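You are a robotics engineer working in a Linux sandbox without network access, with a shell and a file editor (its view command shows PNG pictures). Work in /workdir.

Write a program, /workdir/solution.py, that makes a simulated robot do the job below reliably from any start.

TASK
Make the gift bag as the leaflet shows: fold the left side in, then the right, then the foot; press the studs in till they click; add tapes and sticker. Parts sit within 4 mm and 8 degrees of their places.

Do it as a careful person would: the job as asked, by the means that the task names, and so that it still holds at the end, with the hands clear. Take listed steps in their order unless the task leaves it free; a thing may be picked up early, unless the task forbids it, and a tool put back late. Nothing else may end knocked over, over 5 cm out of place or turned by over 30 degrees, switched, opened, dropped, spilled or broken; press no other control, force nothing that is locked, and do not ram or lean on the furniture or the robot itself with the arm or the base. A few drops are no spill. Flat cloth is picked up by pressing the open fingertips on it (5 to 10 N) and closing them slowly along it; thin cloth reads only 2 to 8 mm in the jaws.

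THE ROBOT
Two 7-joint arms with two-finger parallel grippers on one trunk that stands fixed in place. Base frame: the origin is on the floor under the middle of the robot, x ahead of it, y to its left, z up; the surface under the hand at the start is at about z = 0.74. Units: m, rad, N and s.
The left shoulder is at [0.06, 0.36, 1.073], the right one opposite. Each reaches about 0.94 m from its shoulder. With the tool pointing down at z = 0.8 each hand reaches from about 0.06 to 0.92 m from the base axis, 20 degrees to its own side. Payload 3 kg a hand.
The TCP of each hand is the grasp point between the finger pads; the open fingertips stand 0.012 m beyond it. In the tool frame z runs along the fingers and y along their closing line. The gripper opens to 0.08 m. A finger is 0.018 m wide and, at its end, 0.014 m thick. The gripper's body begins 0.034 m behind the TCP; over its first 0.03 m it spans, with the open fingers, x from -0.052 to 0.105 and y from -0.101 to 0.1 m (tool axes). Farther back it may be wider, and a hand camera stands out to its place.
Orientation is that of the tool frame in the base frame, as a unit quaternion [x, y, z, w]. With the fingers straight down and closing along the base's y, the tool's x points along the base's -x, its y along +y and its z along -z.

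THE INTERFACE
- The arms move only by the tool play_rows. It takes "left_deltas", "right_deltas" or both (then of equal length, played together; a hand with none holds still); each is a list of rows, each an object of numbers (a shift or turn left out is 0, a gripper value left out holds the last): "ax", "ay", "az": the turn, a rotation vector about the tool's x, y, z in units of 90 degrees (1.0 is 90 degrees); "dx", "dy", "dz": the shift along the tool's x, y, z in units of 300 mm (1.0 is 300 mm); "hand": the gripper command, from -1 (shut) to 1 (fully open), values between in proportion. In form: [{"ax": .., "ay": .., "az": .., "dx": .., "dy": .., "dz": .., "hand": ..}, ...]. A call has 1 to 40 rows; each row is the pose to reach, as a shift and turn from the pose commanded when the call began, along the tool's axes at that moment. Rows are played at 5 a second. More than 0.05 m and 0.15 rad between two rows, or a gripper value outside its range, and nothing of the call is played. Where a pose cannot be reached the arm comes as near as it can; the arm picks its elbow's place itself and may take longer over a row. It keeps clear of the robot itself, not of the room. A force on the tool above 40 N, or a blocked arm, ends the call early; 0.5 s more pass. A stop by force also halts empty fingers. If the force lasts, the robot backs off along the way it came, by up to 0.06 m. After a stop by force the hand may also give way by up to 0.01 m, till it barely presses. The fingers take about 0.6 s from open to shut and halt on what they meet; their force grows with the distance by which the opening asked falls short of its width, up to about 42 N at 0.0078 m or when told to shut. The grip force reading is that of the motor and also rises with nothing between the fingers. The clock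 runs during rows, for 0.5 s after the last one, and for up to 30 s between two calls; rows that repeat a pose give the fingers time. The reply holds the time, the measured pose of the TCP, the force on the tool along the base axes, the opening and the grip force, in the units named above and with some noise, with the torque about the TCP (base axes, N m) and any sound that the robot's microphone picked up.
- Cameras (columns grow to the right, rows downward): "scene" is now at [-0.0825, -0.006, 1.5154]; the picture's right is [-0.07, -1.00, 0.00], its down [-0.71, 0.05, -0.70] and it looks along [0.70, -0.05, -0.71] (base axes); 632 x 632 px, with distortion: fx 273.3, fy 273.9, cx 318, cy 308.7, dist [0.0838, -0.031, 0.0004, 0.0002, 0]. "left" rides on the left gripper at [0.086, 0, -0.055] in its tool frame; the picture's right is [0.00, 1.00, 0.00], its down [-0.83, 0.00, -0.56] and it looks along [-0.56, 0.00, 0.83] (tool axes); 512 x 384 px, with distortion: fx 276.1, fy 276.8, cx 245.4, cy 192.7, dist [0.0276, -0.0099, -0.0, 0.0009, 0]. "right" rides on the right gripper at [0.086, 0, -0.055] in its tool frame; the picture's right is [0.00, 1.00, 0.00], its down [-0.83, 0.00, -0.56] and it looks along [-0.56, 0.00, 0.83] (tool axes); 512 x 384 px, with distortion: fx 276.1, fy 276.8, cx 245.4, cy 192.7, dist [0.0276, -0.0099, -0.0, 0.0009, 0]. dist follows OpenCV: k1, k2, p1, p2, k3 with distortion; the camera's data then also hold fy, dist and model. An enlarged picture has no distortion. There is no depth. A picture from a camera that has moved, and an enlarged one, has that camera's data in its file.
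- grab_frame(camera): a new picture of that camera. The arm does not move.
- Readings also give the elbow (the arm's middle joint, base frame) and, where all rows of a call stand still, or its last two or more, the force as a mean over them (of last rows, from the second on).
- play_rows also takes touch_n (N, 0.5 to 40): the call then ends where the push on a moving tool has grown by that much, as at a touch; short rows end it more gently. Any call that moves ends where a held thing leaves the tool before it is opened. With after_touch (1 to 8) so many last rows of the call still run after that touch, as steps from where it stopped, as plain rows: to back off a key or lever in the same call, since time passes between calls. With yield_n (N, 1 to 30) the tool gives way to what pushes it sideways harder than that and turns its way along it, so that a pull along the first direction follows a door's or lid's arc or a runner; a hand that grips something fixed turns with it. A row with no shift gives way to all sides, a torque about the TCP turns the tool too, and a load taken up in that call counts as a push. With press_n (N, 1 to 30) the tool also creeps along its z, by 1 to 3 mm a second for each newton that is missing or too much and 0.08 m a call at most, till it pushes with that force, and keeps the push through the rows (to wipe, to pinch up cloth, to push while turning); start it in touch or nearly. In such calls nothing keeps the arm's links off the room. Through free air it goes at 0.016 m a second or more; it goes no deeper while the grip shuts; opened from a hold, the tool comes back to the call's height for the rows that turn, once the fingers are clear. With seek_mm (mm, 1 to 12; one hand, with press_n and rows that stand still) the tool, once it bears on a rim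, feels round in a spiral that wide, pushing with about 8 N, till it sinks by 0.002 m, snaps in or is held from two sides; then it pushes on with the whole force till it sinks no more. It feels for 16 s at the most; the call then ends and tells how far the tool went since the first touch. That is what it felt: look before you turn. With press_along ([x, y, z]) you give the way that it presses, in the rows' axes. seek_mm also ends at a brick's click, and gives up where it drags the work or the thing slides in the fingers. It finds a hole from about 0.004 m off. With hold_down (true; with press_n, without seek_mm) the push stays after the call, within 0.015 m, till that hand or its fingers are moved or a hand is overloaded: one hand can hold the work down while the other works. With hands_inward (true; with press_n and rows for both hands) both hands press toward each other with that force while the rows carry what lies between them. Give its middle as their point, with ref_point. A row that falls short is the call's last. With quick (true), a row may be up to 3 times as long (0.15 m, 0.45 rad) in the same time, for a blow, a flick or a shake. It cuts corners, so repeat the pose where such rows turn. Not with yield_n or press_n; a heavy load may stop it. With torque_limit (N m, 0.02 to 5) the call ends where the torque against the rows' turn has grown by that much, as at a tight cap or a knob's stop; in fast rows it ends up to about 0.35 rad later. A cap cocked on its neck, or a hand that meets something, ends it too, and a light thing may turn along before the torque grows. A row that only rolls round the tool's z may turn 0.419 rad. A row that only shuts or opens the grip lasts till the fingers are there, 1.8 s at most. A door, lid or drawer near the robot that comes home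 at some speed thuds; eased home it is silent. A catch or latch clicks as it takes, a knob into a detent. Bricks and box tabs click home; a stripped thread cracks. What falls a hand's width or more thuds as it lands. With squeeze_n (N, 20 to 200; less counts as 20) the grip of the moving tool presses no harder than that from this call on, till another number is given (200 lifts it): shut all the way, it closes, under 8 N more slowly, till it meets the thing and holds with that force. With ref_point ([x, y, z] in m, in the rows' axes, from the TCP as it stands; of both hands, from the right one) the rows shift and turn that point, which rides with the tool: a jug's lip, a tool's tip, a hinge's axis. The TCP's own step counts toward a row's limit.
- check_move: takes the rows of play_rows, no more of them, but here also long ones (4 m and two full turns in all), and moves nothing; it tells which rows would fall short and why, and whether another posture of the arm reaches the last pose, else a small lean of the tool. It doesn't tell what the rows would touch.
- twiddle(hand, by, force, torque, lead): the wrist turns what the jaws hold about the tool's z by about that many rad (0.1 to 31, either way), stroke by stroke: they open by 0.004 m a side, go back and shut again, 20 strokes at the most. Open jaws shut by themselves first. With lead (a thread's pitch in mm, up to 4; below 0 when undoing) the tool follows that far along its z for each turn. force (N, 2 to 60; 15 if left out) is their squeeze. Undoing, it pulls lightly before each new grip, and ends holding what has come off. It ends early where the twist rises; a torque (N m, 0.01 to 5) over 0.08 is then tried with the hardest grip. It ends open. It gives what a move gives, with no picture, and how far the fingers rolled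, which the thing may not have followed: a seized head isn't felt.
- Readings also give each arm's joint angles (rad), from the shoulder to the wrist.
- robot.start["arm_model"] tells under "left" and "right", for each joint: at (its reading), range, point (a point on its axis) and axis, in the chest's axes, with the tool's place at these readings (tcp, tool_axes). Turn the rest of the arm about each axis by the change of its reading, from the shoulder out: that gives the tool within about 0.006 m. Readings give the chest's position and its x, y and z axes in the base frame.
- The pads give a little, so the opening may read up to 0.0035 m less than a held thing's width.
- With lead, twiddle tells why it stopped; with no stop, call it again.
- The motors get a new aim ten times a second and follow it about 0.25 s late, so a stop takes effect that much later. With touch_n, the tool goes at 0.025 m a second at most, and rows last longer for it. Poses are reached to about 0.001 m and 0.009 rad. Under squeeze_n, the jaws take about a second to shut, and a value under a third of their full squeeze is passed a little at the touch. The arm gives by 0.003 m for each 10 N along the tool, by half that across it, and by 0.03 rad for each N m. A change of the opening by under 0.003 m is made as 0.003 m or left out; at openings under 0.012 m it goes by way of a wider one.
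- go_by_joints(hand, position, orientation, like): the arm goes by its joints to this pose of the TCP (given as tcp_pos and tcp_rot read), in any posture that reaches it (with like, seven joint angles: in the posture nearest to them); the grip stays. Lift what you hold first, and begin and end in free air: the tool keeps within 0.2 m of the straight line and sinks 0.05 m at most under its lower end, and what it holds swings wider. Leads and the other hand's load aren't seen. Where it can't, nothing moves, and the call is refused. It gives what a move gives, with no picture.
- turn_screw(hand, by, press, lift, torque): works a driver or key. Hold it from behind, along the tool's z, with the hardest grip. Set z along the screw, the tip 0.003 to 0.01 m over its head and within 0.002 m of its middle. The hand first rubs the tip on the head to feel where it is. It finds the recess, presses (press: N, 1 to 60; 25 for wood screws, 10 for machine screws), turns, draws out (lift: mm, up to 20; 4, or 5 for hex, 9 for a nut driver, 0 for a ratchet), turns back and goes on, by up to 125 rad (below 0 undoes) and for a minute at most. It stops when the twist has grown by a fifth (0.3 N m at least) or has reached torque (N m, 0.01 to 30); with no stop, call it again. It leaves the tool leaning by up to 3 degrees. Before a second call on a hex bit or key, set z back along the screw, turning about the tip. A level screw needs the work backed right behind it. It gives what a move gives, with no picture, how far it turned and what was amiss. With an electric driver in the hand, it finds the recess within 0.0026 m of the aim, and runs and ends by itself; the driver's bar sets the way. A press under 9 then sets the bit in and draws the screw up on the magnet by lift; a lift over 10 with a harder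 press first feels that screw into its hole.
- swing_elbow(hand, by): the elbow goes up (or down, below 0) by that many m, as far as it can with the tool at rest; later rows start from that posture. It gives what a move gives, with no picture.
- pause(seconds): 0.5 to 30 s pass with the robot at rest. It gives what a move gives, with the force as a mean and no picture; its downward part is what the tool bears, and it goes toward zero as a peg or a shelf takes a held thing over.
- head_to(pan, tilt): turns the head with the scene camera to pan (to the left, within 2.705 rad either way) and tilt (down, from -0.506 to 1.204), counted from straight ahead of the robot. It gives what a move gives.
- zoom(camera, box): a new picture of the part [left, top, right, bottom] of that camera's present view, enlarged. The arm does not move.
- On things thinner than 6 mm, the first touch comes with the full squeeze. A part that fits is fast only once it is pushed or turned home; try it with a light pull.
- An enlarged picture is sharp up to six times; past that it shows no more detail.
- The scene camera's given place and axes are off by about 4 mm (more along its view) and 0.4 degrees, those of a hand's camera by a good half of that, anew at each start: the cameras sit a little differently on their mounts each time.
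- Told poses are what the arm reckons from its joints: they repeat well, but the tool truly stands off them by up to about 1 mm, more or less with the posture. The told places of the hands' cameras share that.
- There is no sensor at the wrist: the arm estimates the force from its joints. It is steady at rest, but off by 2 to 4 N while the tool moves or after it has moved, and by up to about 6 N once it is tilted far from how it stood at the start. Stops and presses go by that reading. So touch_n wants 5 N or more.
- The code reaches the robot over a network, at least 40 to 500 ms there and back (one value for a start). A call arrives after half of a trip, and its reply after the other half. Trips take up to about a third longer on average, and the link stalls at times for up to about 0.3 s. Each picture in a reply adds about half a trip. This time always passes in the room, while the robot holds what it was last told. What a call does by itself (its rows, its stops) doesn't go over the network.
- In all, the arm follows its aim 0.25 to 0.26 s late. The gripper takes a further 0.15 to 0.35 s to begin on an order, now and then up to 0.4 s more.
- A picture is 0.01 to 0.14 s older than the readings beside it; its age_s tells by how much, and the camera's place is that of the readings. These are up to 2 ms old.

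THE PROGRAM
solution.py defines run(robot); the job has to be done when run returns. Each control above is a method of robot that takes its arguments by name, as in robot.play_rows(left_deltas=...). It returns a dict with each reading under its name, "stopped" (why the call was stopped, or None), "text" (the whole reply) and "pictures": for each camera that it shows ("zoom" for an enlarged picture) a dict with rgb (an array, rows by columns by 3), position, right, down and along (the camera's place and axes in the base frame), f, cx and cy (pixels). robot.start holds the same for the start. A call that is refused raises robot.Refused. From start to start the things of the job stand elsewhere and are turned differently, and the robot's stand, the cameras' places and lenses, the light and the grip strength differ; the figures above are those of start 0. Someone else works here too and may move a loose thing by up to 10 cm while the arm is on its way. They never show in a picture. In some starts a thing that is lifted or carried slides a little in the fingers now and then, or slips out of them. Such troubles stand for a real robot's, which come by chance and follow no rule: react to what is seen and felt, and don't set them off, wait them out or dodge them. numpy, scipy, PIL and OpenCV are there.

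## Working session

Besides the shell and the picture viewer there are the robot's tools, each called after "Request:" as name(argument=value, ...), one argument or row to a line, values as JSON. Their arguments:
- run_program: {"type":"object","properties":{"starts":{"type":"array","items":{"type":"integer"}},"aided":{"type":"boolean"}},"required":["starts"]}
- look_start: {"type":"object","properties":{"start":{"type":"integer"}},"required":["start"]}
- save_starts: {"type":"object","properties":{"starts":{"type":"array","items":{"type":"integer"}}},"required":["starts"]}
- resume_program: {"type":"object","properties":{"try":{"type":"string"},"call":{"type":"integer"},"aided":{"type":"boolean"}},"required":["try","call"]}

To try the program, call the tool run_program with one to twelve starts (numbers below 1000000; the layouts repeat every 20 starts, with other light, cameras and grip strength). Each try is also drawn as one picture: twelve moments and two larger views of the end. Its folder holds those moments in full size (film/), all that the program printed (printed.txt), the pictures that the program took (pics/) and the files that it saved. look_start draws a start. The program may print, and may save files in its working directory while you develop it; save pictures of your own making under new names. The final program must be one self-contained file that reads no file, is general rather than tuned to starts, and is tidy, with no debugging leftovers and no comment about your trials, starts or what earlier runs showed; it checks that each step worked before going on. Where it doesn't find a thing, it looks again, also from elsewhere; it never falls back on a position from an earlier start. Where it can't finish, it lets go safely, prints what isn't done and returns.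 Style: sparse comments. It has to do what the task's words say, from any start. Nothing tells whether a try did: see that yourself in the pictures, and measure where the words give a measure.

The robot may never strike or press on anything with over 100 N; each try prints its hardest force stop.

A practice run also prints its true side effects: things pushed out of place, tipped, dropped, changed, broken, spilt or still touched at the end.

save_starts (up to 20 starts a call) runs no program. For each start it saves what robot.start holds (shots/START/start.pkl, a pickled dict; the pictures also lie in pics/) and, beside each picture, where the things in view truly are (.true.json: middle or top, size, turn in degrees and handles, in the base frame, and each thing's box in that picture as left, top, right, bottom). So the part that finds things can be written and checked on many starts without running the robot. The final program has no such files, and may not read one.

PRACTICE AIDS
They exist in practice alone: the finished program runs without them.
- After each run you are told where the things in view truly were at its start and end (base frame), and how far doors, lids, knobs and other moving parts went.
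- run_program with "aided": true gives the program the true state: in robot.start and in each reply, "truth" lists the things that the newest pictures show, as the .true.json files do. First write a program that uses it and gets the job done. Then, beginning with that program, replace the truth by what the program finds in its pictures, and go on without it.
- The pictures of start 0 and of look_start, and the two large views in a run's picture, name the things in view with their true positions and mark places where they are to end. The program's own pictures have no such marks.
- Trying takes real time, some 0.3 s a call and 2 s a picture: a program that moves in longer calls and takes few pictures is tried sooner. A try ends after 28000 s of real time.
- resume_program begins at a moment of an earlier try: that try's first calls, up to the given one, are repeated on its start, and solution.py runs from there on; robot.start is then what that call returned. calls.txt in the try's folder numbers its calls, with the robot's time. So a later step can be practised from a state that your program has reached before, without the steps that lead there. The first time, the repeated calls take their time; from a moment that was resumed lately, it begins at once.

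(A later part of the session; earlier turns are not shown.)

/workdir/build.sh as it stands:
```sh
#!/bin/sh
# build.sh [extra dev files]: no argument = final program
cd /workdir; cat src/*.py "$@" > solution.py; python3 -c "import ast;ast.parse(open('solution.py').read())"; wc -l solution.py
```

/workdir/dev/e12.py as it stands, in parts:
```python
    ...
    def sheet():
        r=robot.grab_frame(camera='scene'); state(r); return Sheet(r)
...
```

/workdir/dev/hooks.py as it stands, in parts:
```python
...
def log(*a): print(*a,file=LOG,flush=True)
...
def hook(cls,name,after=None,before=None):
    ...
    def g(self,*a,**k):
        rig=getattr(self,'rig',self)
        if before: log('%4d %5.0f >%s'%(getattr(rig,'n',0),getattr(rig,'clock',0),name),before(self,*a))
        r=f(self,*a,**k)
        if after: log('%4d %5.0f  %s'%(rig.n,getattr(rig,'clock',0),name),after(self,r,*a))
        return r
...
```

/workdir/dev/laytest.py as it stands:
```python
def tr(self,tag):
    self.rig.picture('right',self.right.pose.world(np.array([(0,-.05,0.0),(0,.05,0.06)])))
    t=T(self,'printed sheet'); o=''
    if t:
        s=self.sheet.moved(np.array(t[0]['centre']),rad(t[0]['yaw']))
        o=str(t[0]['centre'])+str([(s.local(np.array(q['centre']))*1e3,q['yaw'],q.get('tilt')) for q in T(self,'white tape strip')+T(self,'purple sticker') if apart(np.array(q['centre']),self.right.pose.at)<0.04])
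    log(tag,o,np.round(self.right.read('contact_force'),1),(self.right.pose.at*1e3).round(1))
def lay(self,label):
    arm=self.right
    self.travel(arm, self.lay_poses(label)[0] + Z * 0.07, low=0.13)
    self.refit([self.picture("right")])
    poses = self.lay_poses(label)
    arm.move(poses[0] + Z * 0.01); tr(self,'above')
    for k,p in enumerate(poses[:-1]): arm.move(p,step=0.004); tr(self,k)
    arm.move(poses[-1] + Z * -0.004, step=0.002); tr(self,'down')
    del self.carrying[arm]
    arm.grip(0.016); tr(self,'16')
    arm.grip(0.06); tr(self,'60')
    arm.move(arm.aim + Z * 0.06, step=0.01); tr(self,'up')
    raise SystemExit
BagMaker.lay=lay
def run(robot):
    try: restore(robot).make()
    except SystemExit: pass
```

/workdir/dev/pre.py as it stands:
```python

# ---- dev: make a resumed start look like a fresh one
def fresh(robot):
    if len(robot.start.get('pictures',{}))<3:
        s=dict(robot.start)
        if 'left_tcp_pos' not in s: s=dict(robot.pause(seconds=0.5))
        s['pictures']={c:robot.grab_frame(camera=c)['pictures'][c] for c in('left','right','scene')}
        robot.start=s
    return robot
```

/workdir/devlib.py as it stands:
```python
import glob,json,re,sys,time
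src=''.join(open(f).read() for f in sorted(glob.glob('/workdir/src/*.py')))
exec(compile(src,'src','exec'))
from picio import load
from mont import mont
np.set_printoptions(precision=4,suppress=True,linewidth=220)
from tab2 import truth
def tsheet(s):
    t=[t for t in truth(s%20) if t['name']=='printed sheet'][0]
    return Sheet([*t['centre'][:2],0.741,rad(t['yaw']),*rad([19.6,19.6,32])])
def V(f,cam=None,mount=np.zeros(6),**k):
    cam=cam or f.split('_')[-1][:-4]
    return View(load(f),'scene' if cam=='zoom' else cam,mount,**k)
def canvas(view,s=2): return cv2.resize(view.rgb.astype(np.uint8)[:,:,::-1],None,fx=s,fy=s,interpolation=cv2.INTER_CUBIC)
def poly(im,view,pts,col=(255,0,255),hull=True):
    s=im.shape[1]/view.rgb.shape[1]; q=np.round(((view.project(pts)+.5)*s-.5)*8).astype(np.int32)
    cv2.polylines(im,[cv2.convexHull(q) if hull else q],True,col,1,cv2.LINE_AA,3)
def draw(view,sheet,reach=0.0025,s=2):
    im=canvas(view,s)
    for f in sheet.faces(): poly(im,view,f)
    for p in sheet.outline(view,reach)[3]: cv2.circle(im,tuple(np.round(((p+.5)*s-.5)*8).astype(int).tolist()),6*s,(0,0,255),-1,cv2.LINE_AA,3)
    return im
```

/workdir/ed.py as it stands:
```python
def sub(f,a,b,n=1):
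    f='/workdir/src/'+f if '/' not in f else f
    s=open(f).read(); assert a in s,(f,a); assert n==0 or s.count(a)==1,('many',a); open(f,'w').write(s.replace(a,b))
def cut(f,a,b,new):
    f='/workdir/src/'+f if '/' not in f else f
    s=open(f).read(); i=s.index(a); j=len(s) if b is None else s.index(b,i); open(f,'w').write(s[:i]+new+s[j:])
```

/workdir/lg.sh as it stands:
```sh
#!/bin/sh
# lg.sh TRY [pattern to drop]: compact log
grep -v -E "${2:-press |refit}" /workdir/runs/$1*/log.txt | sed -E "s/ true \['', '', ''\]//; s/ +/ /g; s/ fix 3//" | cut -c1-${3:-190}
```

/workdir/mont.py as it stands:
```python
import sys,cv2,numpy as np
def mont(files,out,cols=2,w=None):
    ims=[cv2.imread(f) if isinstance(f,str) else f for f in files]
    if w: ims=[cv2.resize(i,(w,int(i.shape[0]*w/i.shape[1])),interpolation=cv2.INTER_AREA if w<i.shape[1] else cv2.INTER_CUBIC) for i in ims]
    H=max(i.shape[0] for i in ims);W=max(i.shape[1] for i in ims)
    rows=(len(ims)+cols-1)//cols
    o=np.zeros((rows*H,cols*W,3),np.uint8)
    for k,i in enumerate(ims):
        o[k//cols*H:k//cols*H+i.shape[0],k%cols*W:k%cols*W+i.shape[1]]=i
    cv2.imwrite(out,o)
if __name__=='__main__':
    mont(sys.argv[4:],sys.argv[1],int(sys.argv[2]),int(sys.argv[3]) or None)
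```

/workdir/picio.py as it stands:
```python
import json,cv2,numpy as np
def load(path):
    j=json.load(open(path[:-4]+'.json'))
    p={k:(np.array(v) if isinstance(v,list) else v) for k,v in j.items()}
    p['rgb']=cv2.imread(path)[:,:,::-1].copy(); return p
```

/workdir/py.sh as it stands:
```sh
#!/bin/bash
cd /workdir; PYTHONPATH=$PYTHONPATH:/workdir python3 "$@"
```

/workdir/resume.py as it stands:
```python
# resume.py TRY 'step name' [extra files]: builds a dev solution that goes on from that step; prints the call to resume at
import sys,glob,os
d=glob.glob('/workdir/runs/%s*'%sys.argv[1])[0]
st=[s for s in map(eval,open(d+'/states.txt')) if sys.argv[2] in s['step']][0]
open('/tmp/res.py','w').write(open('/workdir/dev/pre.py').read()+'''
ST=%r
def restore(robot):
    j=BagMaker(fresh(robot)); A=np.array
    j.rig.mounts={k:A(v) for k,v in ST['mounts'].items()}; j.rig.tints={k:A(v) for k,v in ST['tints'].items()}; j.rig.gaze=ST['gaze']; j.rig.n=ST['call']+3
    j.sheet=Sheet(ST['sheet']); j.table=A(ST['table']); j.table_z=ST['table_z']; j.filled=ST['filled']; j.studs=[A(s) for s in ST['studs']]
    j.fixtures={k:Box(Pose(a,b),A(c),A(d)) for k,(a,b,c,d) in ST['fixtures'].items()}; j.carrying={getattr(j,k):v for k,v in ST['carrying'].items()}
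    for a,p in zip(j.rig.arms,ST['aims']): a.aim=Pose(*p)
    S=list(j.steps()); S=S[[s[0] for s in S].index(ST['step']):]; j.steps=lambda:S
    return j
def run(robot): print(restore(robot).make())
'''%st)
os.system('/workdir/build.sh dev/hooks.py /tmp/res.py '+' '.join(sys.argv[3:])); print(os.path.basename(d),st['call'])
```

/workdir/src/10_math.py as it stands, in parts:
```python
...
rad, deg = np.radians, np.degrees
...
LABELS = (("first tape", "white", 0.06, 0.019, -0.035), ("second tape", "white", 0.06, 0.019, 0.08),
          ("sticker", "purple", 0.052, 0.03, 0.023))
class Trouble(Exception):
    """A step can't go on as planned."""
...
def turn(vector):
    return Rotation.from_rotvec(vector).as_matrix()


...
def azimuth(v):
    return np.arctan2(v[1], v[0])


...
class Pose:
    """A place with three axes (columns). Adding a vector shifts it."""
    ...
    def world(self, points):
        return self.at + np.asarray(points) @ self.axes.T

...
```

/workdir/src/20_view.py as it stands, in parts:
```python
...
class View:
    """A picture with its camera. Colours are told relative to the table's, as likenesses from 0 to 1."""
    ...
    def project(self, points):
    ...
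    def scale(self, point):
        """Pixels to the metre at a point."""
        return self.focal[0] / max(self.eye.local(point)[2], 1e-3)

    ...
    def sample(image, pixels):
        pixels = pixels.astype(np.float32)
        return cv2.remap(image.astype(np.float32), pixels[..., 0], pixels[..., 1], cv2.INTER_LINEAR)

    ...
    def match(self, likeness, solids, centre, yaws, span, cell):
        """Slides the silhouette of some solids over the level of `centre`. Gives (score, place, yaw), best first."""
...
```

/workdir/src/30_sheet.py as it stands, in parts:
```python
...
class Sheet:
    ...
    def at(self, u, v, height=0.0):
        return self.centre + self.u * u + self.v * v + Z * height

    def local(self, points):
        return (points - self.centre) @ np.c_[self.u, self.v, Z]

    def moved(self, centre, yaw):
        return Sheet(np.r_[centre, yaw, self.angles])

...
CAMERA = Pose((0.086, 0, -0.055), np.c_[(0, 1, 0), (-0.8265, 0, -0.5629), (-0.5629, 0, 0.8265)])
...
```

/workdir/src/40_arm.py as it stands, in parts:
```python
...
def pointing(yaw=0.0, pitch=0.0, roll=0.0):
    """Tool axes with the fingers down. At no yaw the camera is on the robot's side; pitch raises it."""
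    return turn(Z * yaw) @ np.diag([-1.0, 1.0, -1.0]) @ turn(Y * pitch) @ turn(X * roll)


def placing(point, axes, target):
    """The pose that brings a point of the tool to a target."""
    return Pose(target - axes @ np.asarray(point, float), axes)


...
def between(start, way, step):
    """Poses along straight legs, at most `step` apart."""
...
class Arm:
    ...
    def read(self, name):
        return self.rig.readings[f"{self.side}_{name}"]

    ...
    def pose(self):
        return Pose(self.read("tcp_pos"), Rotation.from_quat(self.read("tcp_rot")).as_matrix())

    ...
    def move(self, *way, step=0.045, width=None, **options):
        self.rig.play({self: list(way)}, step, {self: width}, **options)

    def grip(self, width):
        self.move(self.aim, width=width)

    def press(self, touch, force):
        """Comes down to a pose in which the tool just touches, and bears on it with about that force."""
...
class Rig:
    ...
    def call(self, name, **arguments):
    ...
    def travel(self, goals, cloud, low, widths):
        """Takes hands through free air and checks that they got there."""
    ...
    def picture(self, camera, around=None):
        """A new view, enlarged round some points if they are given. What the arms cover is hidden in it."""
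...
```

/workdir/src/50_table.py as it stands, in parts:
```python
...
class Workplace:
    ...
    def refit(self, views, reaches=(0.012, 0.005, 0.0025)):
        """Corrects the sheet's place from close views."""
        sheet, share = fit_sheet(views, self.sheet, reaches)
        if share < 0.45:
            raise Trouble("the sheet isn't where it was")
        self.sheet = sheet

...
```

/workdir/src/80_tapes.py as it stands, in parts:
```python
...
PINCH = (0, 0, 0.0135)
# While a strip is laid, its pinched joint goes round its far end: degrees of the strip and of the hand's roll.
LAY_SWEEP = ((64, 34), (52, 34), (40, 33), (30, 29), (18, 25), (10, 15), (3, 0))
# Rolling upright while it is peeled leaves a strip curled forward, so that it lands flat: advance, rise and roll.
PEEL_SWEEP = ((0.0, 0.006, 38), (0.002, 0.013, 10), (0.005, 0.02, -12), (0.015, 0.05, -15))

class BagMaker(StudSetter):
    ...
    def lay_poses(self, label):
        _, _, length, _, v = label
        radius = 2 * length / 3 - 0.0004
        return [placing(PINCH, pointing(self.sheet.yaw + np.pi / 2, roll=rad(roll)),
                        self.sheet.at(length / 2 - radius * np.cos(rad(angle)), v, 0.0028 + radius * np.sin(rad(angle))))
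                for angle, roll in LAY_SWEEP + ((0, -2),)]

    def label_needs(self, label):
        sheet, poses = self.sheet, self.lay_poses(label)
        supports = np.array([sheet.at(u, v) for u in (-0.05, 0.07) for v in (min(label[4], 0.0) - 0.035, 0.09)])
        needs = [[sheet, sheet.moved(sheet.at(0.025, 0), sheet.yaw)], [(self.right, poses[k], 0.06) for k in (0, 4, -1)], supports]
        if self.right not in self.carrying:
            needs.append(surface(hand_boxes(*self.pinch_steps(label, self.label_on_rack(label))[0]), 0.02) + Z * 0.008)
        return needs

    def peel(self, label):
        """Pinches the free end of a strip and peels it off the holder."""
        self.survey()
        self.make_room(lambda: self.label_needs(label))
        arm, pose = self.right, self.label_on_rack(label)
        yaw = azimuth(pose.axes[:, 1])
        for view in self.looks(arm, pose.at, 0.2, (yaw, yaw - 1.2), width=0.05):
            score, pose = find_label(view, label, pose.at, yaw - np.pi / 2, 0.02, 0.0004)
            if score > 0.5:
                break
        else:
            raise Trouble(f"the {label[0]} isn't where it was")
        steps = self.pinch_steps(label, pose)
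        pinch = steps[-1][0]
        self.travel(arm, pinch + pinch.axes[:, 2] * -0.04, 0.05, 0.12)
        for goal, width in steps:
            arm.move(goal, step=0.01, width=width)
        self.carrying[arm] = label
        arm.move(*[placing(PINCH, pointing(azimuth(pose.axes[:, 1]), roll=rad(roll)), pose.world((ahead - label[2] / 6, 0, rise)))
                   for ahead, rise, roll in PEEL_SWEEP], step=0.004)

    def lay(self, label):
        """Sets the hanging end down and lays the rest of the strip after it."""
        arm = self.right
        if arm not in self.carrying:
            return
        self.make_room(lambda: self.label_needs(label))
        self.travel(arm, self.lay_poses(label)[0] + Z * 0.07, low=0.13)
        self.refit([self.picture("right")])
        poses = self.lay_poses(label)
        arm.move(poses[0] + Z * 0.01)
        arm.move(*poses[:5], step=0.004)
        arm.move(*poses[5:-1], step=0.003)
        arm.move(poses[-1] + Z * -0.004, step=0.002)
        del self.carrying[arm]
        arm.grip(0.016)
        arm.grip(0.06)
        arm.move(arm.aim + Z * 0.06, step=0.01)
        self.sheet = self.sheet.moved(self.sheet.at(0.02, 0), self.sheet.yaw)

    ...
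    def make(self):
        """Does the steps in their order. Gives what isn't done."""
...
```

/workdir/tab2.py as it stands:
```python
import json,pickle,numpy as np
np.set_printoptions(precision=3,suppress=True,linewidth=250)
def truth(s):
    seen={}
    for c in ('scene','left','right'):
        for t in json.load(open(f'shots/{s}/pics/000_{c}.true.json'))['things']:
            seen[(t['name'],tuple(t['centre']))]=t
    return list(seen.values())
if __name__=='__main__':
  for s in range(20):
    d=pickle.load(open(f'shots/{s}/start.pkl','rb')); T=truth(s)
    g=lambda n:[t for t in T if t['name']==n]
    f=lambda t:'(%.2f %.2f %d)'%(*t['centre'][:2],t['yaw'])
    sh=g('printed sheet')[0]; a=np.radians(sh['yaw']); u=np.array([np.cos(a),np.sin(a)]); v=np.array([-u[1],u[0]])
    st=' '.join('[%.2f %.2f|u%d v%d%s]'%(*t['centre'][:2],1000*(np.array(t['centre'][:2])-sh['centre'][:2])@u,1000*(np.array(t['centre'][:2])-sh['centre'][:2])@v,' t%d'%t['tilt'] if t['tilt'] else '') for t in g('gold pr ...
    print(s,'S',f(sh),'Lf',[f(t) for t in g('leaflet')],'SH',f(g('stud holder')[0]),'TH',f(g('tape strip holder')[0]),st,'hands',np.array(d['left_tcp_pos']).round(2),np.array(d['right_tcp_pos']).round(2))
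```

View /tmp/a.png

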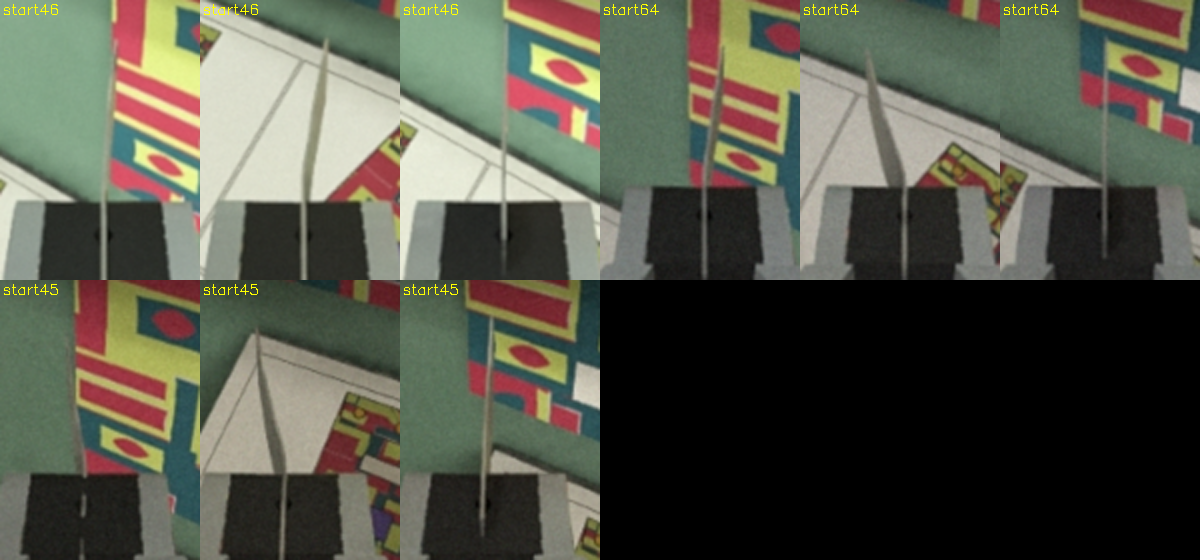

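```bash
cd /workdir && cat > /tmp/g.py <<'EOF'
def lay(self,label):
    arm=self.right
    def series(n,gap):
        for k in range(n):
            self.rig.picture('right',self.right.pose.world(np.array([(0,-.04,0.0),(0,.04,0.06)])))
            if gap>=.5: self.rig.call('pause',seconds=gap)
            else: _time.sleep(gap)
    series(2,0.5)
    self.travel(arm, self.lay_poses(label)[0] + Z * 0.07, low=0.13)
    series(3,0.07); series(2,2.0)
    p=arm.aim
    arm.move(Pose(p.at,pointing(0,roll=rad(-60)))+Z*0.04); series(1,0.5)
    arm.move(p); series(2,0.5)
    raise SystemExit
BagMaker.lay=lay
def run(robot):
    try: restore(robot).make()
    except SystemExit: pass
EOF
python3 resume.py 042_start46 'laying the second' /tmp/g.py
```

```text
1619 solution.py
042_start46 259
```

Request:
resume_program(
  try="042_start46",
  call=259,
  aided=true,
)

```text
start 46: the program ran to its end; ended at 439 s after 24 calls; force stops 0; side effects: seam tape is still touched; picture: runs/043_start46/film.png
truly, at the start (base frame, m): printed sheet middle [0.457, -0.036, 0.74], turned -64.0 degrees; white tape strip middle [0.488, -0.333, 0.785], turned -124.0 degrees; white tape strip middle [0.538, -0.367, 0.785], turned -124.0 degrees; purple sticker middle [0.592, -0.402, 0.786], turned -124.0 degrees; gold press stud middle [0.417, 0.187, 0.747], turned -106.0 degrees; gold press stud middle [0.593, 0.283, 0.747], turned -99.0 degrees; gold press stud middle [0.425, -0.043, 0.748], turned -37.0 degrees; leaflet middle [0.73, -0.039, 0.873], turned -89.0 degrees; printed sheet right flap middle [0.512, -0.147, 0.756], turned to 19.7 degrees (shut 180.0, open 0.0); tape strip holder middle [0.531, -0.386, 0.762], turned -124.0 degrees; stud holder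 middle [0.468, 0.24, 0.748], turned -90.0 degrees; printed sheet left flap middle [0.404, 0.075, 0.756], turned to 19.7 degrees (shut 180.0, open 0.0); printed sheet foot flap middle [0.342, -0.092, 0.751], turned to 32.0 degrees (shut 180.0, open 0.0)
truly, at the end (base frame, m): printed sheet middle [0.496, -0.031, 0.74], turned -88.0 degrees; white tape strip middle [0.579, -0.048, 0.837], turned -91.0 degrees; white tape strip middle [0.46, -0.033, 0.744], turned -89.0 degrees; purple sticker middle [0.592, -0.402, 0.786], turned -124.0 degrees; gold press stud middle [0.406, 0.021, 0.749], turned -14.0 degrees; gold press stud middle [0.409, -0.089, 0.749], turned -97.0 degrees; gold press stud middle [0.407, -0.034, 0.749], turned -36.0 degrees; printed sheet right flap middle [0.499, -0.065, 0.744], turned to 179.7 degrees (shut 180.0, open 0.0); leaflet middle [0.73, -0.039, 0.873], turned -89.0 degrees; printed sheet left flap middle [0.497, 0.003, 0.742], turned to 179.6 degrees (shut 180.0, open 0.0); printed sheet foot flap middle [0.406, -0.034, 0.745], turned to 179.6 degrees (shut 180.0, open 0.0); stud holder middle [0.468, 0.24, 0.748], turned -90.0 degrees; tape strip holder middle [0.531, -0.386, 0.762], turned -124.0 degrees
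truly, parts that move: printed sheet right flap turns from 180 (shut) to 0 (open) degrees: 19.7 at the start, 19.7 to 180.3 on the way, 179.7 at the end; printed sheet left flap turns from 180 (shut) to 0 (open) degrees: 19.7 at the start, 19.7 to 180.1 on the way, 179.6 at the end; printed sheet foot flap turns from 180 (shut) to 0 (open) degrees: 32 at the start, 32 to 179.6 on the way, 179.6 at the end
```

```bash
cd /workdir/runs/043_start46/pics; python3 /workdir/mont.py /tmp/a.png 5 260 $(ls *zoom.png)
```

```text
(no output)
```

View /tmp/a.png

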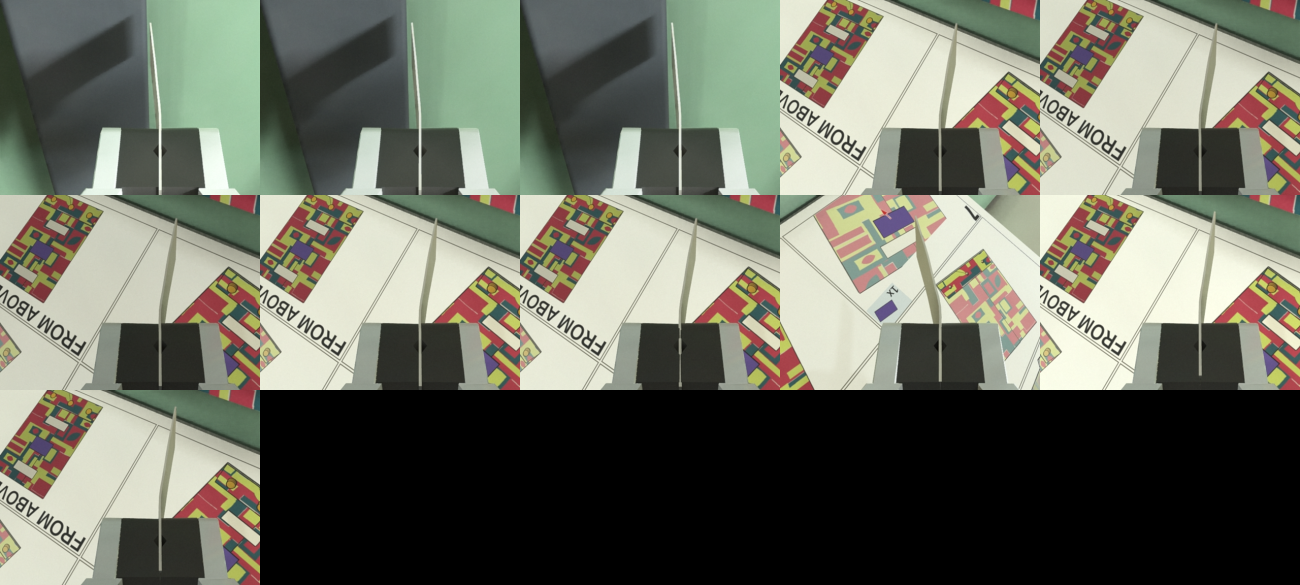

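```bash
cd /workdir && cat > /tmp/t.py <<'EOF'
from devlib import *
st=[eval(l) for l in open('runs/042_start46/states.txt')][0]
m=np.array(st['mounts']['right'])
ims=[]
f40=sorted(glob.glob('runs/043_start46/pics/*zoom.png'))
for f in [f40[k] for k in (0,3,7,8,10)]:
    v=V(f,'right',m)
    W=lambda p:v.told.world(CAMERA.local(np.array(p)/1000))
    s=10/ (v.scale(W((9.5,0,30)))/1000)
    im=canvas(v,s)
    for x,col in((9.5,(255,0,255)),(-9.5,(255,255,0))):
      for z in(-6.5,13.5,33.5,53.5):
        poly(im,v,W([(x,7,z),(x,12,z)]),col,False)
    c=(v.project(W((9.5,0,22)))*s).astype(int)
    im=cv2.copyMakeBorder(im,400,400,400,400,0)[c[1]+400-260:c[1]+400+330,c[0]+400-130:c[0]+400+130]
    ims.append(im)
mont(ims,'/tmp/a.png',5)
EOF
./py.sh /tmp/t.py
```

```text
(no output)
```

View /tmp/a.png

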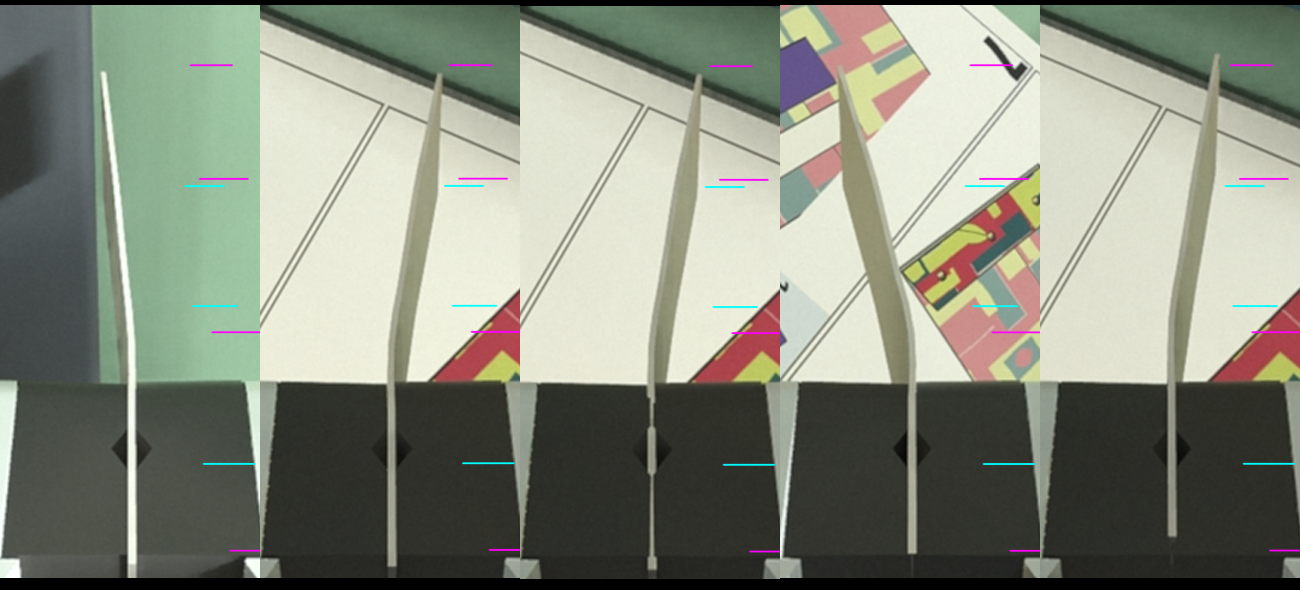

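```bash
cd /workdir && python3 - <<'EOF'
s=open('/workdir/dev/laytest.py').read()
s=s.replace("def tr(self,tag):\n    self.rig.picture(","def tr(self,tag):\n    v=self.rig.picture(")
s=s.replace("    log(tag,o,","""    S=self.sheet; g=np.array([[S.at(u,0.08+w,0.003) for u in np.arange(0.055,-0.02,-0.0002)] for w in np.arange(-0.03,0.02,0.0002)])
    im=v.sample(v.rgb,v.project(g)).astype(np.uint8)[:,:,::-1].copy(); cv2.line(im,(125,0),(125,250),(255,0,255)); cv2.putText(im,str(tag),(2,20),0,.7,(0,255,255),2); tr.n=getattr(tr,'n',0)+1; cv2.imwrite('tr%02d.png'%tr.n,im)
    log(tag,o,""")
open('/workdir/dev/laytest.py','w').write(s)
i=s.index("    arm.move(poses[0] + Z * 0.01)"); j=s.index("    raise SystemExit")
s=s[:i]+'''    low=Z*-0.003
    arm.move(poses[0] + Z * 0.01)
    for k,p in enumerate([poses[0]+Z*0.003,poses[0],poses[0]+low]+between(poses[0]+low,[q+low for q in poses[1:4]],0.005)+[poses[4]+Z*-0.002,poses[5],poses[6]]): arm.move(p,step=0.004); tr(self,k)
    arm.move(poses[-1] + Z * -0.004, step=0.002); tr(self,'down')
    arm.grip(0.016); tr(self,'16')
    arm.grip(0.06); tr(self,'60')
'''+s[j:]
open('/tmp/g.py','w').write(s)
EOF
python3 resume.py 042_start46 'laying the second' /tmp/g.py
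```

```text
1626 solution.py
042_start46 259
```

Request:
resume_program(
  try="042_start46",
  call=259,
  aided=true,
)

```text
start 46: the program ran to its end; ended at 445 s after 37 calls; force stops 0; side effects: seam tape is still touched; picture: runs/044_start46/film.png
truly, at the start (base frame, m): printed sheet middle [0.457, -0.036, 0.74], turned -64.0 degrees; white tape strip middle [0.488, -0.333, 0.785], turned -124.0 degrees; white tape strip middle [0.538, -0.367, 0.785], turned -124.0 degrees; purple sticker middle [0.592, -0.402, 0.786], turned -124.0 degrees; gold press stud middle [0.417, 0.187, 0.747], turned -106.0 degrees; gold press stud middle [0.593, 0.283, 0.747], turned -99.0 degrees; gold press stud middle [0.425, -0.043, 0.748], turned -37.0 degrees; leaflet middle [0.73, -0.039, 0.873], turned -89.0 degrees; printed sheet right flap middle [0.512, -0.147, 0.756], turned to 19.7 degrees (shut 180.0, open 0.0); tape strip holder middle [0.531, -0.386, 0.762], turned -124.0 degrees; stud holder middle [0.468, 0.24, 0.748], turned -90.0 degrees; printed sheet left flap middle [0.404, 0.075, 0.756], turned to 19.7 degrees (shut 180.0, open 0.0); printed sheet foot flap middle [0.342, -0.092, 0.751], turned to 32.0 degrees (shut 180.0, open 0.0)
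truly, at the end (base frame, m): printed sheet middle [0.498, -0.05, 0.74], turned -91.0 degrees; white tape strip middle [0.58, -0.056, 0.744], turned -91.0 degrees; white tape strip middle [0.462, -0.051, 0.743], turned -91.0 degrees; purple sticker middle [0.592, -0.402, 0.786], turned -124.0 degrees; gold press stud middle [0.409, 0.006, 0.749], turned -17.0 degrees; gold press stud middle [0.408, -0.104, 0.749], turned -99.0 degrees; gold press stud middle [0.409, -0.049, 0.749], turned -38.0 degrees; printed sheet left flap middle [0.5, -0.016, 0.742], turned to 180.1 degrees (shut 180.0, open 0.0); printed sheet right flap middle [0.499, -0.084, 0.743], turned to 180.3 degrees (shut 180.0, open 0.0); leaflet middle [0.73, -0.039, 0.873], turned -89.0 degrees; printed sheet foot flap middle [0.408, -0.049, 0.745], turned to 179.6 degrees (shut 180.0, open 0.0); stud holder middle [0.468, 0.24, 0.748], turned -90.0 degrees; tape strip holder middle [0.531, -0.386, 0.762], turned -124.0 degrees
truly, parts that move: printed sheet right flap turns from 180 (shut) to 0 (open) degrees: 19.7 at the start, 19.7 to 180.3 on the way, 180.3 at the end; printed sheet left flap turns from 180 (shut) to 0 (open) degrees: 19.7 at the start, 19.7 to 180.1 on the way, 180.1 at the end; printed sheet foot flap turns from 180 (shut) to 0 (open) degrees: 32 at the start, 32 to 179.6 on the way, 179.6 at the end
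```

```bash
cd /workdir && ./lg.sh 044_start46 xxx; cd runs/044_start46; python3 /workdir/mont.py /tmp/a.png 4 0 tr*.png
```

```text
 262 0 >attempt laying the second tape
 265 421 refit S(0.497 -0.029 -89) err [1.1 2.2 0.3] -0.7 ang [180. 180. 169.] true ['179.6', '179.7', '179.6']
0 [0.496, -0.031, 0.74][(array([15.9, 82.5, 32. ]), -89.0, 63)] [ 0.7 -0.1 1.3] [577.5 -31.5 794.2]
1 [0.496, -0.031, 0.74][(array([16.9, 82.5, 30. ]), -89.0, 60)] [ 0.4 -0.2 0.8] [577.5 -31.5 790.9]
2 [0.496, -0.031, 0.74][(array([18.9, 82.4, 28. ]), -89.0, 53)] [-0.3 -1. 0.7] [577.6 -31.4 787.6]
3 [0.496, -0.031, 0.74][(array([16.9, 81.5, 27. ]), -89.0, 49)] [0.2 0. 1.1] [576.8 -27.8 785.5]
4 [0.496, -0.031, 0.74][(array([15.9, 82.5, 26. ]), -89.0, 46)] [ 0. -0.6 1.5] [577.3 -25.4 783. ]
5 [0.496, -0.031, 0.74][(array([12.9, 82.6, 25. ]), -89.0, 42)] [ 0.3 -0.5 0.5] [577.3 -21.7 780.4]
6 [0.496, -0.031, 0.74][(array([10.9, 82.7, 23. ]), -89.0, 38)] [ 1.1 -1.8 0.5] [576.9 -18.7 777.3]
7 [0.496, -0.031, 0.74][(array([ 9.9, 81.7, 22. ]), -89.0, 35)] [ 0.2 -0.8 1.2] [576.4 -16.8 775. ]
8 [0.496, -0.031, 0.74][(array([ 8.9, 82.7, 21. ]), -89.0, 33)] [ 0.6 -0.8 1.6] [577.1 -15.4 772.3]
9 [0.496, -0.031, 0.741][(array([ 7.9, 81.8, 17. ]), -89.0, 19)] [0.8 0. 0.5] [576.5 -13.4 766.2]
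10 [0.497, -0.031, 0.741][(array([ 7.9, 81.8, 15. ]), -89.0, 8)] [ 0.2 -0.7 1.1] [577.1 -13.8 763.7]
11 [0.496, -0.031, 0.741][(array([ 9.9, 81.7, 13. ]), -88.0, 2)] [-0.7 0.2 1. ] [576.7 -17.1 759.6]
down [0.497, -0.031, 0.74][(array([ 9.9, 81.7, 13. ]), -89.0, 1)] [-4.3 -0.9 13.7] [577.1 -16.6 759. ]
16 [0.497, -0.032, 0.74][(array([ 7.9, 81.8, 11. ]), -89.0, 0)] [-0.6 0.1 1.4] [577.3 -16.4 759. ]
60 [0.498, -0.05, 0.74][(array([ 4.6, 82.1, 4. ]), -91.0, 0)] [-0.5 0.2 1.9] [577.5 -16.3 759.4]
```

View /tmp/a.png

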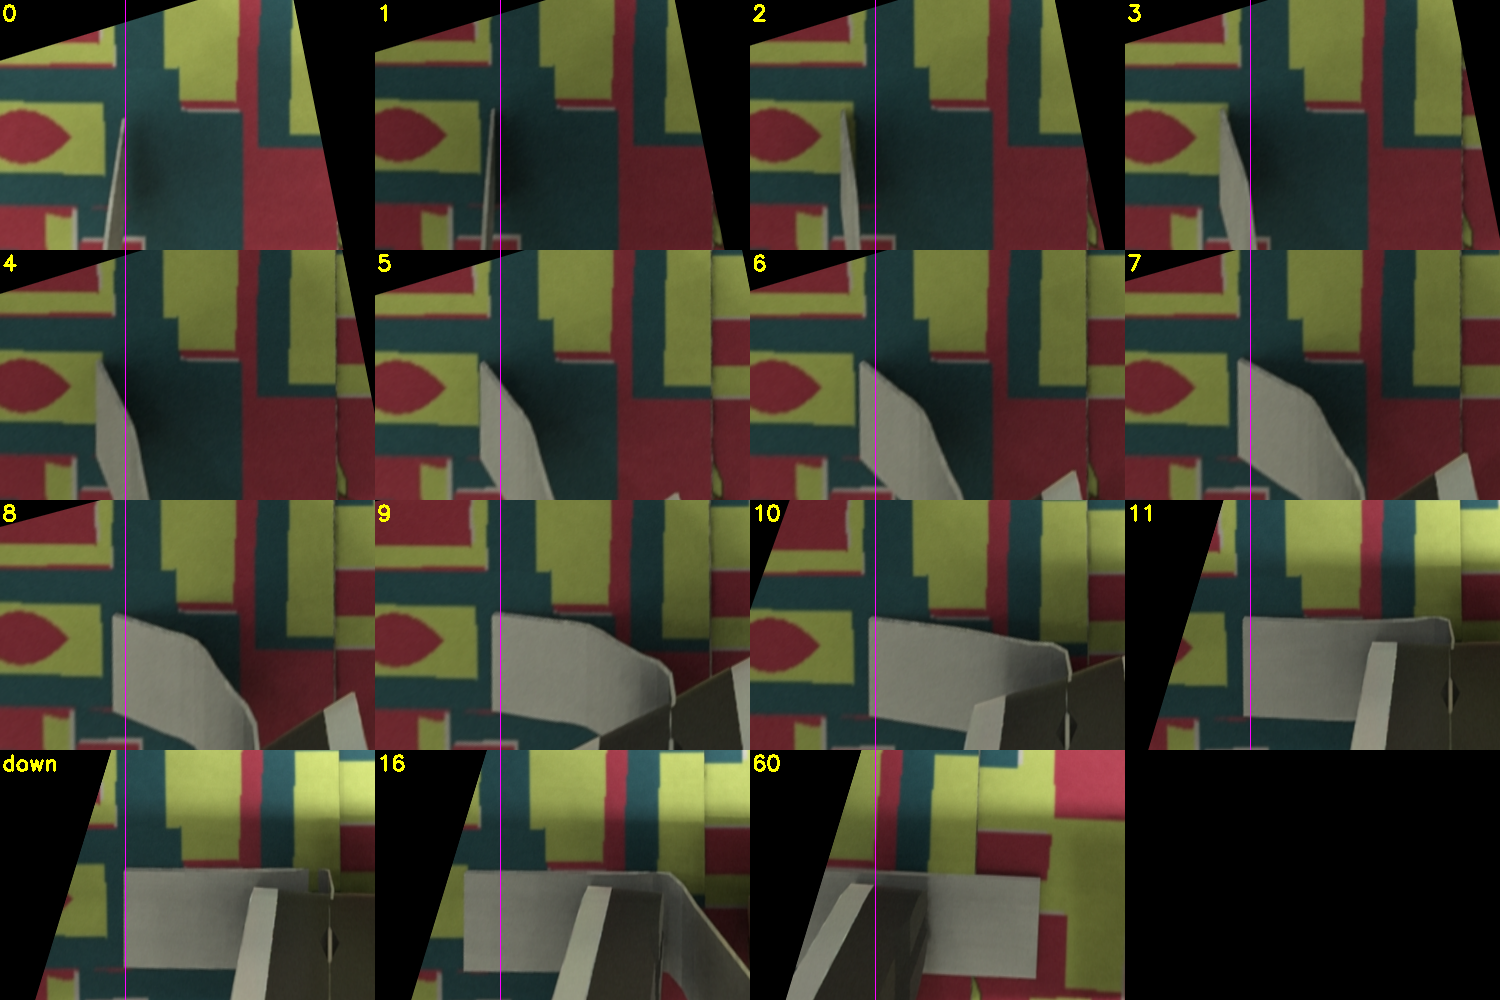

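```bash
cd /workdir && python3 - <<'EOF'
s=open('/workdir/dev/laytest.py').read()
i=s.index("    arm.move(poses[0] + Z * 0.01)"); j=s.index("    raise SystemExit")
s=s[:i]+'''    arm.move(poses[0] + Z * 0.01)
    arm.move(*poses[:-1],step=0.004); tr(self,'touch')
    arm.grip(0.016); tr(self,'16')
    arm.press(poses[-1]+Z*-0.0015,8.0); tr(self,'press')
    arm.move(arm.aim+Z*((arm.pose.at-arm.aim.at)[2]-0.0008)); tr(self,'eased')
    arm.grip(0.03); tr(self,'30')
    arm.grip(0.06); tr(self,'60')
    arm.move(arm.aim + Z * 0.06, step=0.01); tr(self,'up')
'''+s[j:]
open('/tmp/g.py','w').write(s)
EOF
python3 resume.py 042_start46 'laying the second' /tmp/g.py
```

```text
1628 solution.py
042_start46 259
```

Request:
resume_program(
  try="042_start46",
  call=259,
  aided=true,
)

```text
start 46: the program ran to its end; ended at 438 s after 22 calls; force stops 0; side effects: none; picture: runs/045_start46/film.png
truly, at the start (base frame, m): printed sheet middle [0.457, -0.036, 0.74], turned -64.0 degrees; white tape strip middle [0.488, -0.333, 0.785], turned -124.0 degrees; white tape strip middle [0.538, -0.367, 0.785], turned -124.0 degrees; purple sticker middle [0.592, -0.402, 0.786], turned -124.0 degrees; gold press stud middle [0.417, 0.187, 0.747], turned -106.0 degrees; gold press stud middle [0.593, 0.283, 0.747], turned -99.0 degrees; gold press stud middle [0.425, -0.043, 0.748], turned -37.0 degrees; leaflet middle [0.73, -0.039, 0.873], turned -89.0 degrees; printed sheet right flap middle [0.512, -0.147, 0.756], turned to 19.7 degrees (shut 180.0, open 0.0); tape strip holder middle [0.531, -0.386, 0.762], turned -124.0 degrees; stud holder middle [0.468, 0.24, 0.748], turned -90.0 degrees; printed sheet left flap middle [0.404, 0.075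, 0.756], turned to 19.7 degrees (shut 180.0, open 0.0); printed sheet foot flap middle [0.342, -0.092, 0.751], turned to 32.0 degrees (shut 180.0, open 0.0)
truly, at the end (base frame, m): printed sheet middle [0.496, -0.059, 0.74], turned -89.0 degrees; white tape strip middle [0.579, -0.059, 0.745], turned -90.0 degrees; white tape strip middle [0.46, -0.06, 0.744], turned -90.0 degrees; purple sticker middle [0.592, -0.402, 0.786], turned -124.0 degrees; gold press stud middle [0.407, -0.005, 0.749], turned -15.0 degrees; gold press stud middle [0.408, -0.115, 0.749], turned -98.0 degrees; gold press stud middle [0.407, -0.06, 0.749], turned -37.0 degrees; printed sheet left flap middle [0.497, -0.025, 0.742], turned to 179.6 degrees (shut 180.0, open 0.0); printed sheet right flap middle [0.498, -0.093, 0.744], turned to 179.7 degrees (shut 180.0, open 0.0); leaflet middle [0.73, -0.039, 0.873], turned -89.0 degrees; printed sheet foot flap middle [0.406, -0.06, 0.745], turned to 179.6 degrees (shut 180.0, open 0.0); stud holder middle [0.468, 0.24, 0.748], turned -90.0 degrees; tape strip holder middle [0.531, -0.386, 0.762], turned -124.0 degrees
truly, parts that move: printed sheet right flap turns from 180 (shut) to 0 (open) degrees: 19.7 at the start, 19.7 to 180.3 on the way, 179.7 at the end; printed sheet left flap turns from 180 (shut) to 0 (open) degrees: 19.7 at the start, 19.7 to 180.1 on the way, 179.6 at the end; printed sheet foot flap turns from 180 (shut) to 0 (open) degrees: 32 at the start, 32 to 179.6 on the way, 179.6 at the end
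```

```bash
cd /workdir && ./lg.sh 045_start46 xxx; cd runs/045_start46; python3 /workdir/mont.py /tmp/a.png 4 0 tr*.png
```

```text
 262 0 >attempt laying the second tape
 265 421 refit S(0.497 -0.029 -89) err [1.1 2.2 0.3] -0.7 ang [180. 180. 169.] true ['179.6', '179.7', '179.6']
touch [0.495, -0.03, 0.741][(array([10.9, 82.7, 13. ]), -88.0, 6)] [-1.6 0.6 0.3] [576.5 -17.1 759.6]
16 [0.495, -0.037, 0.74][(array([ 3.4, 83. , 10. ]), -89.0, 0)] [-1.1 0.7 0.2] [576.5 -17.1 759.5]
 272 431 press right want 8 load 9.3 depth 1.6 sunk -2.1
press [0.496, -0.037, 0.74][(array([ 3.4, 82. , 9. ]), -89.0, 0)] [-2.6 -2.3 9.3] [576.8 -17.3 758.2]
eased [0.496, -0.037, 0.74][(array([ 3.4, 82. , 10. ]), -89.0, 0)] [-1.1 -1.3 3.6] [576.9 -17.3 758.4]
30 [0.496, -0.043, 0.74][(array([ 1.4, 82. , 4. ]), -89.0, 0)] [0. 0. 3.6] [577. -16.9 758.5]
60 [0.497, -0.058, 0.74][] [0. 1.3 4.7] [577.1 -16.4 758.9]
up [0.496, -0.059, 0.74][] [-0.4 -0.6 0.3] [576.4 -17.5 817.2]
```

View /tmp/a.png

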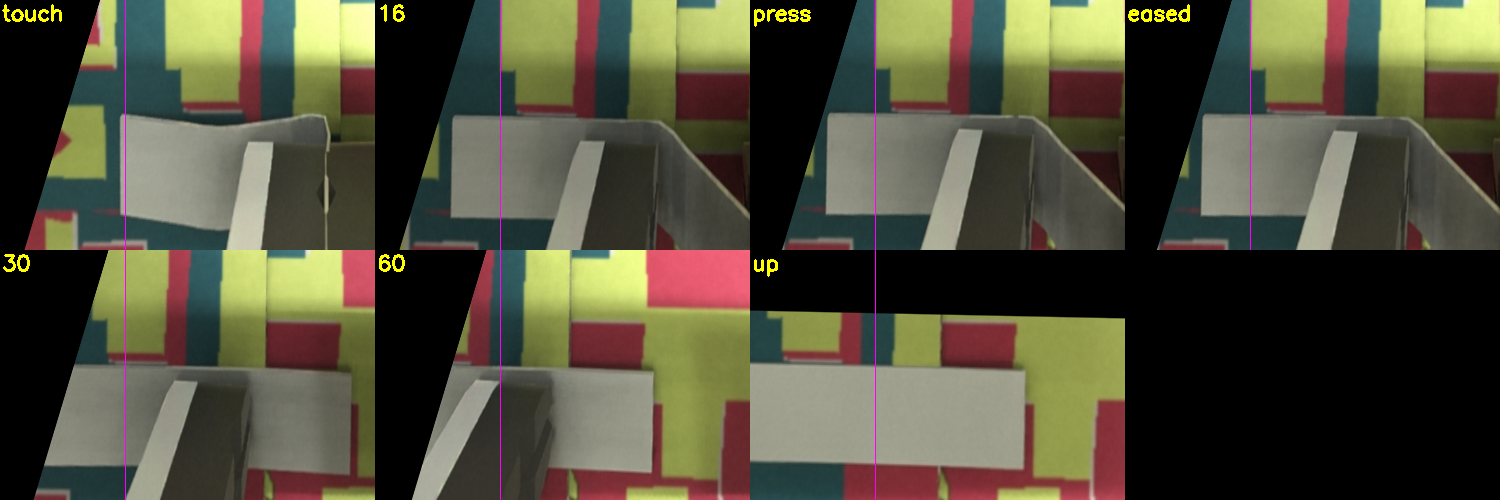

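```bash
cd /workdir && cat > /tmp/e.py <<'EOF'
from ed import *
sub('80_tapes.py','''LAY_SWEEP = ((64, 34), (52, 34), (40, 33), (30, 29), (18, 25), (10, 15), (3, 0))
# Rolling upright while it is peeled leaves a strip curled forward, so that it lands flat: advance, rise and roll.
PEEL_SWEEP = ((0.0, 0.006, 38), (0.002, 0.013, 10), (0.005, 0.02, -12), (0.015, 0.05, -15))''','''LAY_SWEEP = ((64, 28), (50, 28), (37, 28), (27, 27), (18, 25), (10, 15), (3, 0))
BAG_TOP = 0.0033''')
sub('80_tapes.py','''        arm.move(*[placing(PINCH, pointing(azimuth(pose.axes[:, 1]), roll=rad(roll)), pose.world((ahead - label[2] / 6, 0, rise)))
                   for ahead, rise, roll in PEEL_SWEEP], step=0.004)
''','''        arm.move(*[pinch + pose.axes @ (ahead, 0, rise) for ahead, rise in ((0, 0.008), (0.005, 0.02), (0.01, 0.06))], step=0.005)
''')
sub('80_tapes.py','v, 0.0028 + radius','v, BAG_TOP + radius')
sub('80_tapes.py','for angle, roll in LAY_SWEEP + ((0, -2),)]','for angle, roll in LAY_SWEEP]')
sub('80_tapes.py','''    def lay(self, label):''','''    def landing_miss(self, label):
        """How far from its place a strip's far end rests on the bag, which it slides on till it lies flat."""
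        _, colour, length, width, v = label
        view = self.picture("right")
        self.refit([view], (0.006, 0.0025))
        end, slope = self.sheet.at(length / 2, v, BAG_TOP), rad(LAY_SWEEP[2][0])
        tip = np.array(list(product((0.0, 0.008), (-width / 2, width / 2)))) @ np.array([(-np.cos(slope), 0, np.sin(slope)), Y])
        score, seen, _ = view.match(getattr(view, colour), [tip], end, [self.sheet.yaw], 0.012, 0.0003)[0]
        if score < 0.3:
            raise Trouble(f"the end of the {label[0]} isn't to be seen")
        return seen - end

    def lay(self, label):''')
cut('80_tapes.py','''        arm.move(*poses[:5], step=0.004)''','''        self.sheet = self.sheet.moved(self.sheet.at(0.02, 0)''','''        arm.move(*poses[:3], step=0.004)
        shift = np.zeros(3)
        for _ in range(3):
            miss = self.landing_miss(label)
            shift -= miss
            if np.linalg.norm(miss) < 0.0012:
                break
            arm.move(poses[2] + shift, step=0.003)
        arm.move(*[pose + shift for pose in poses[2:]], step=0.003)
        del self.carrying[arm]
        # The jaws part unloaded, or the upper finger would drag the strip; then it holds the strip as the other leaves the glue.
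        arm.grip(0.016)
        arm.press(Pose(arm.aim.at - Z * 0.0025, arm.aim.axes @ turn(X * rad(-2))), 8.0)
        arm.move(arm.aim + Z * ((arm.pose.at - arm.aim.at)[2] - 0.0008))
        arm.grip(0.06)
        arm.move(arm.aim + Z * 0.06, step=0.01)
''')
sub('80_tapes.py','for k in (0, 4, -1)]','for k in (0, 4, 6)]')
EOF
./py.sh /tmp/e.py
cat >> dev/hooks.py <<'EOF'
hook(BagMaker,'landing_miss',lambda j,r,l:'%s'%(j.sheet.local(j.sheet.centre+r)*1e3))
EOF
cat > /tmp/g.py <<'EOF'
_lp=BagMaker.lay_poses
BagMaker.lay_poses=lambda s,l:[p+np.array([(0.003,0.004,0),(0,0,0),(-0.003,-0.004,0)][LABELS.index(l)]) for p in _lp(s,l)]
_m=View.match
def m(self,*a):
    r=_m(self,*a)
    if a[-1]==0.0003: log('score',r[0][0])
    return r
View.match=m
EOF
python3 resume.py 037_start46 'taking the first tape' /tmp/g.py
```

```text
1629 solution.py
037_start46 212
```

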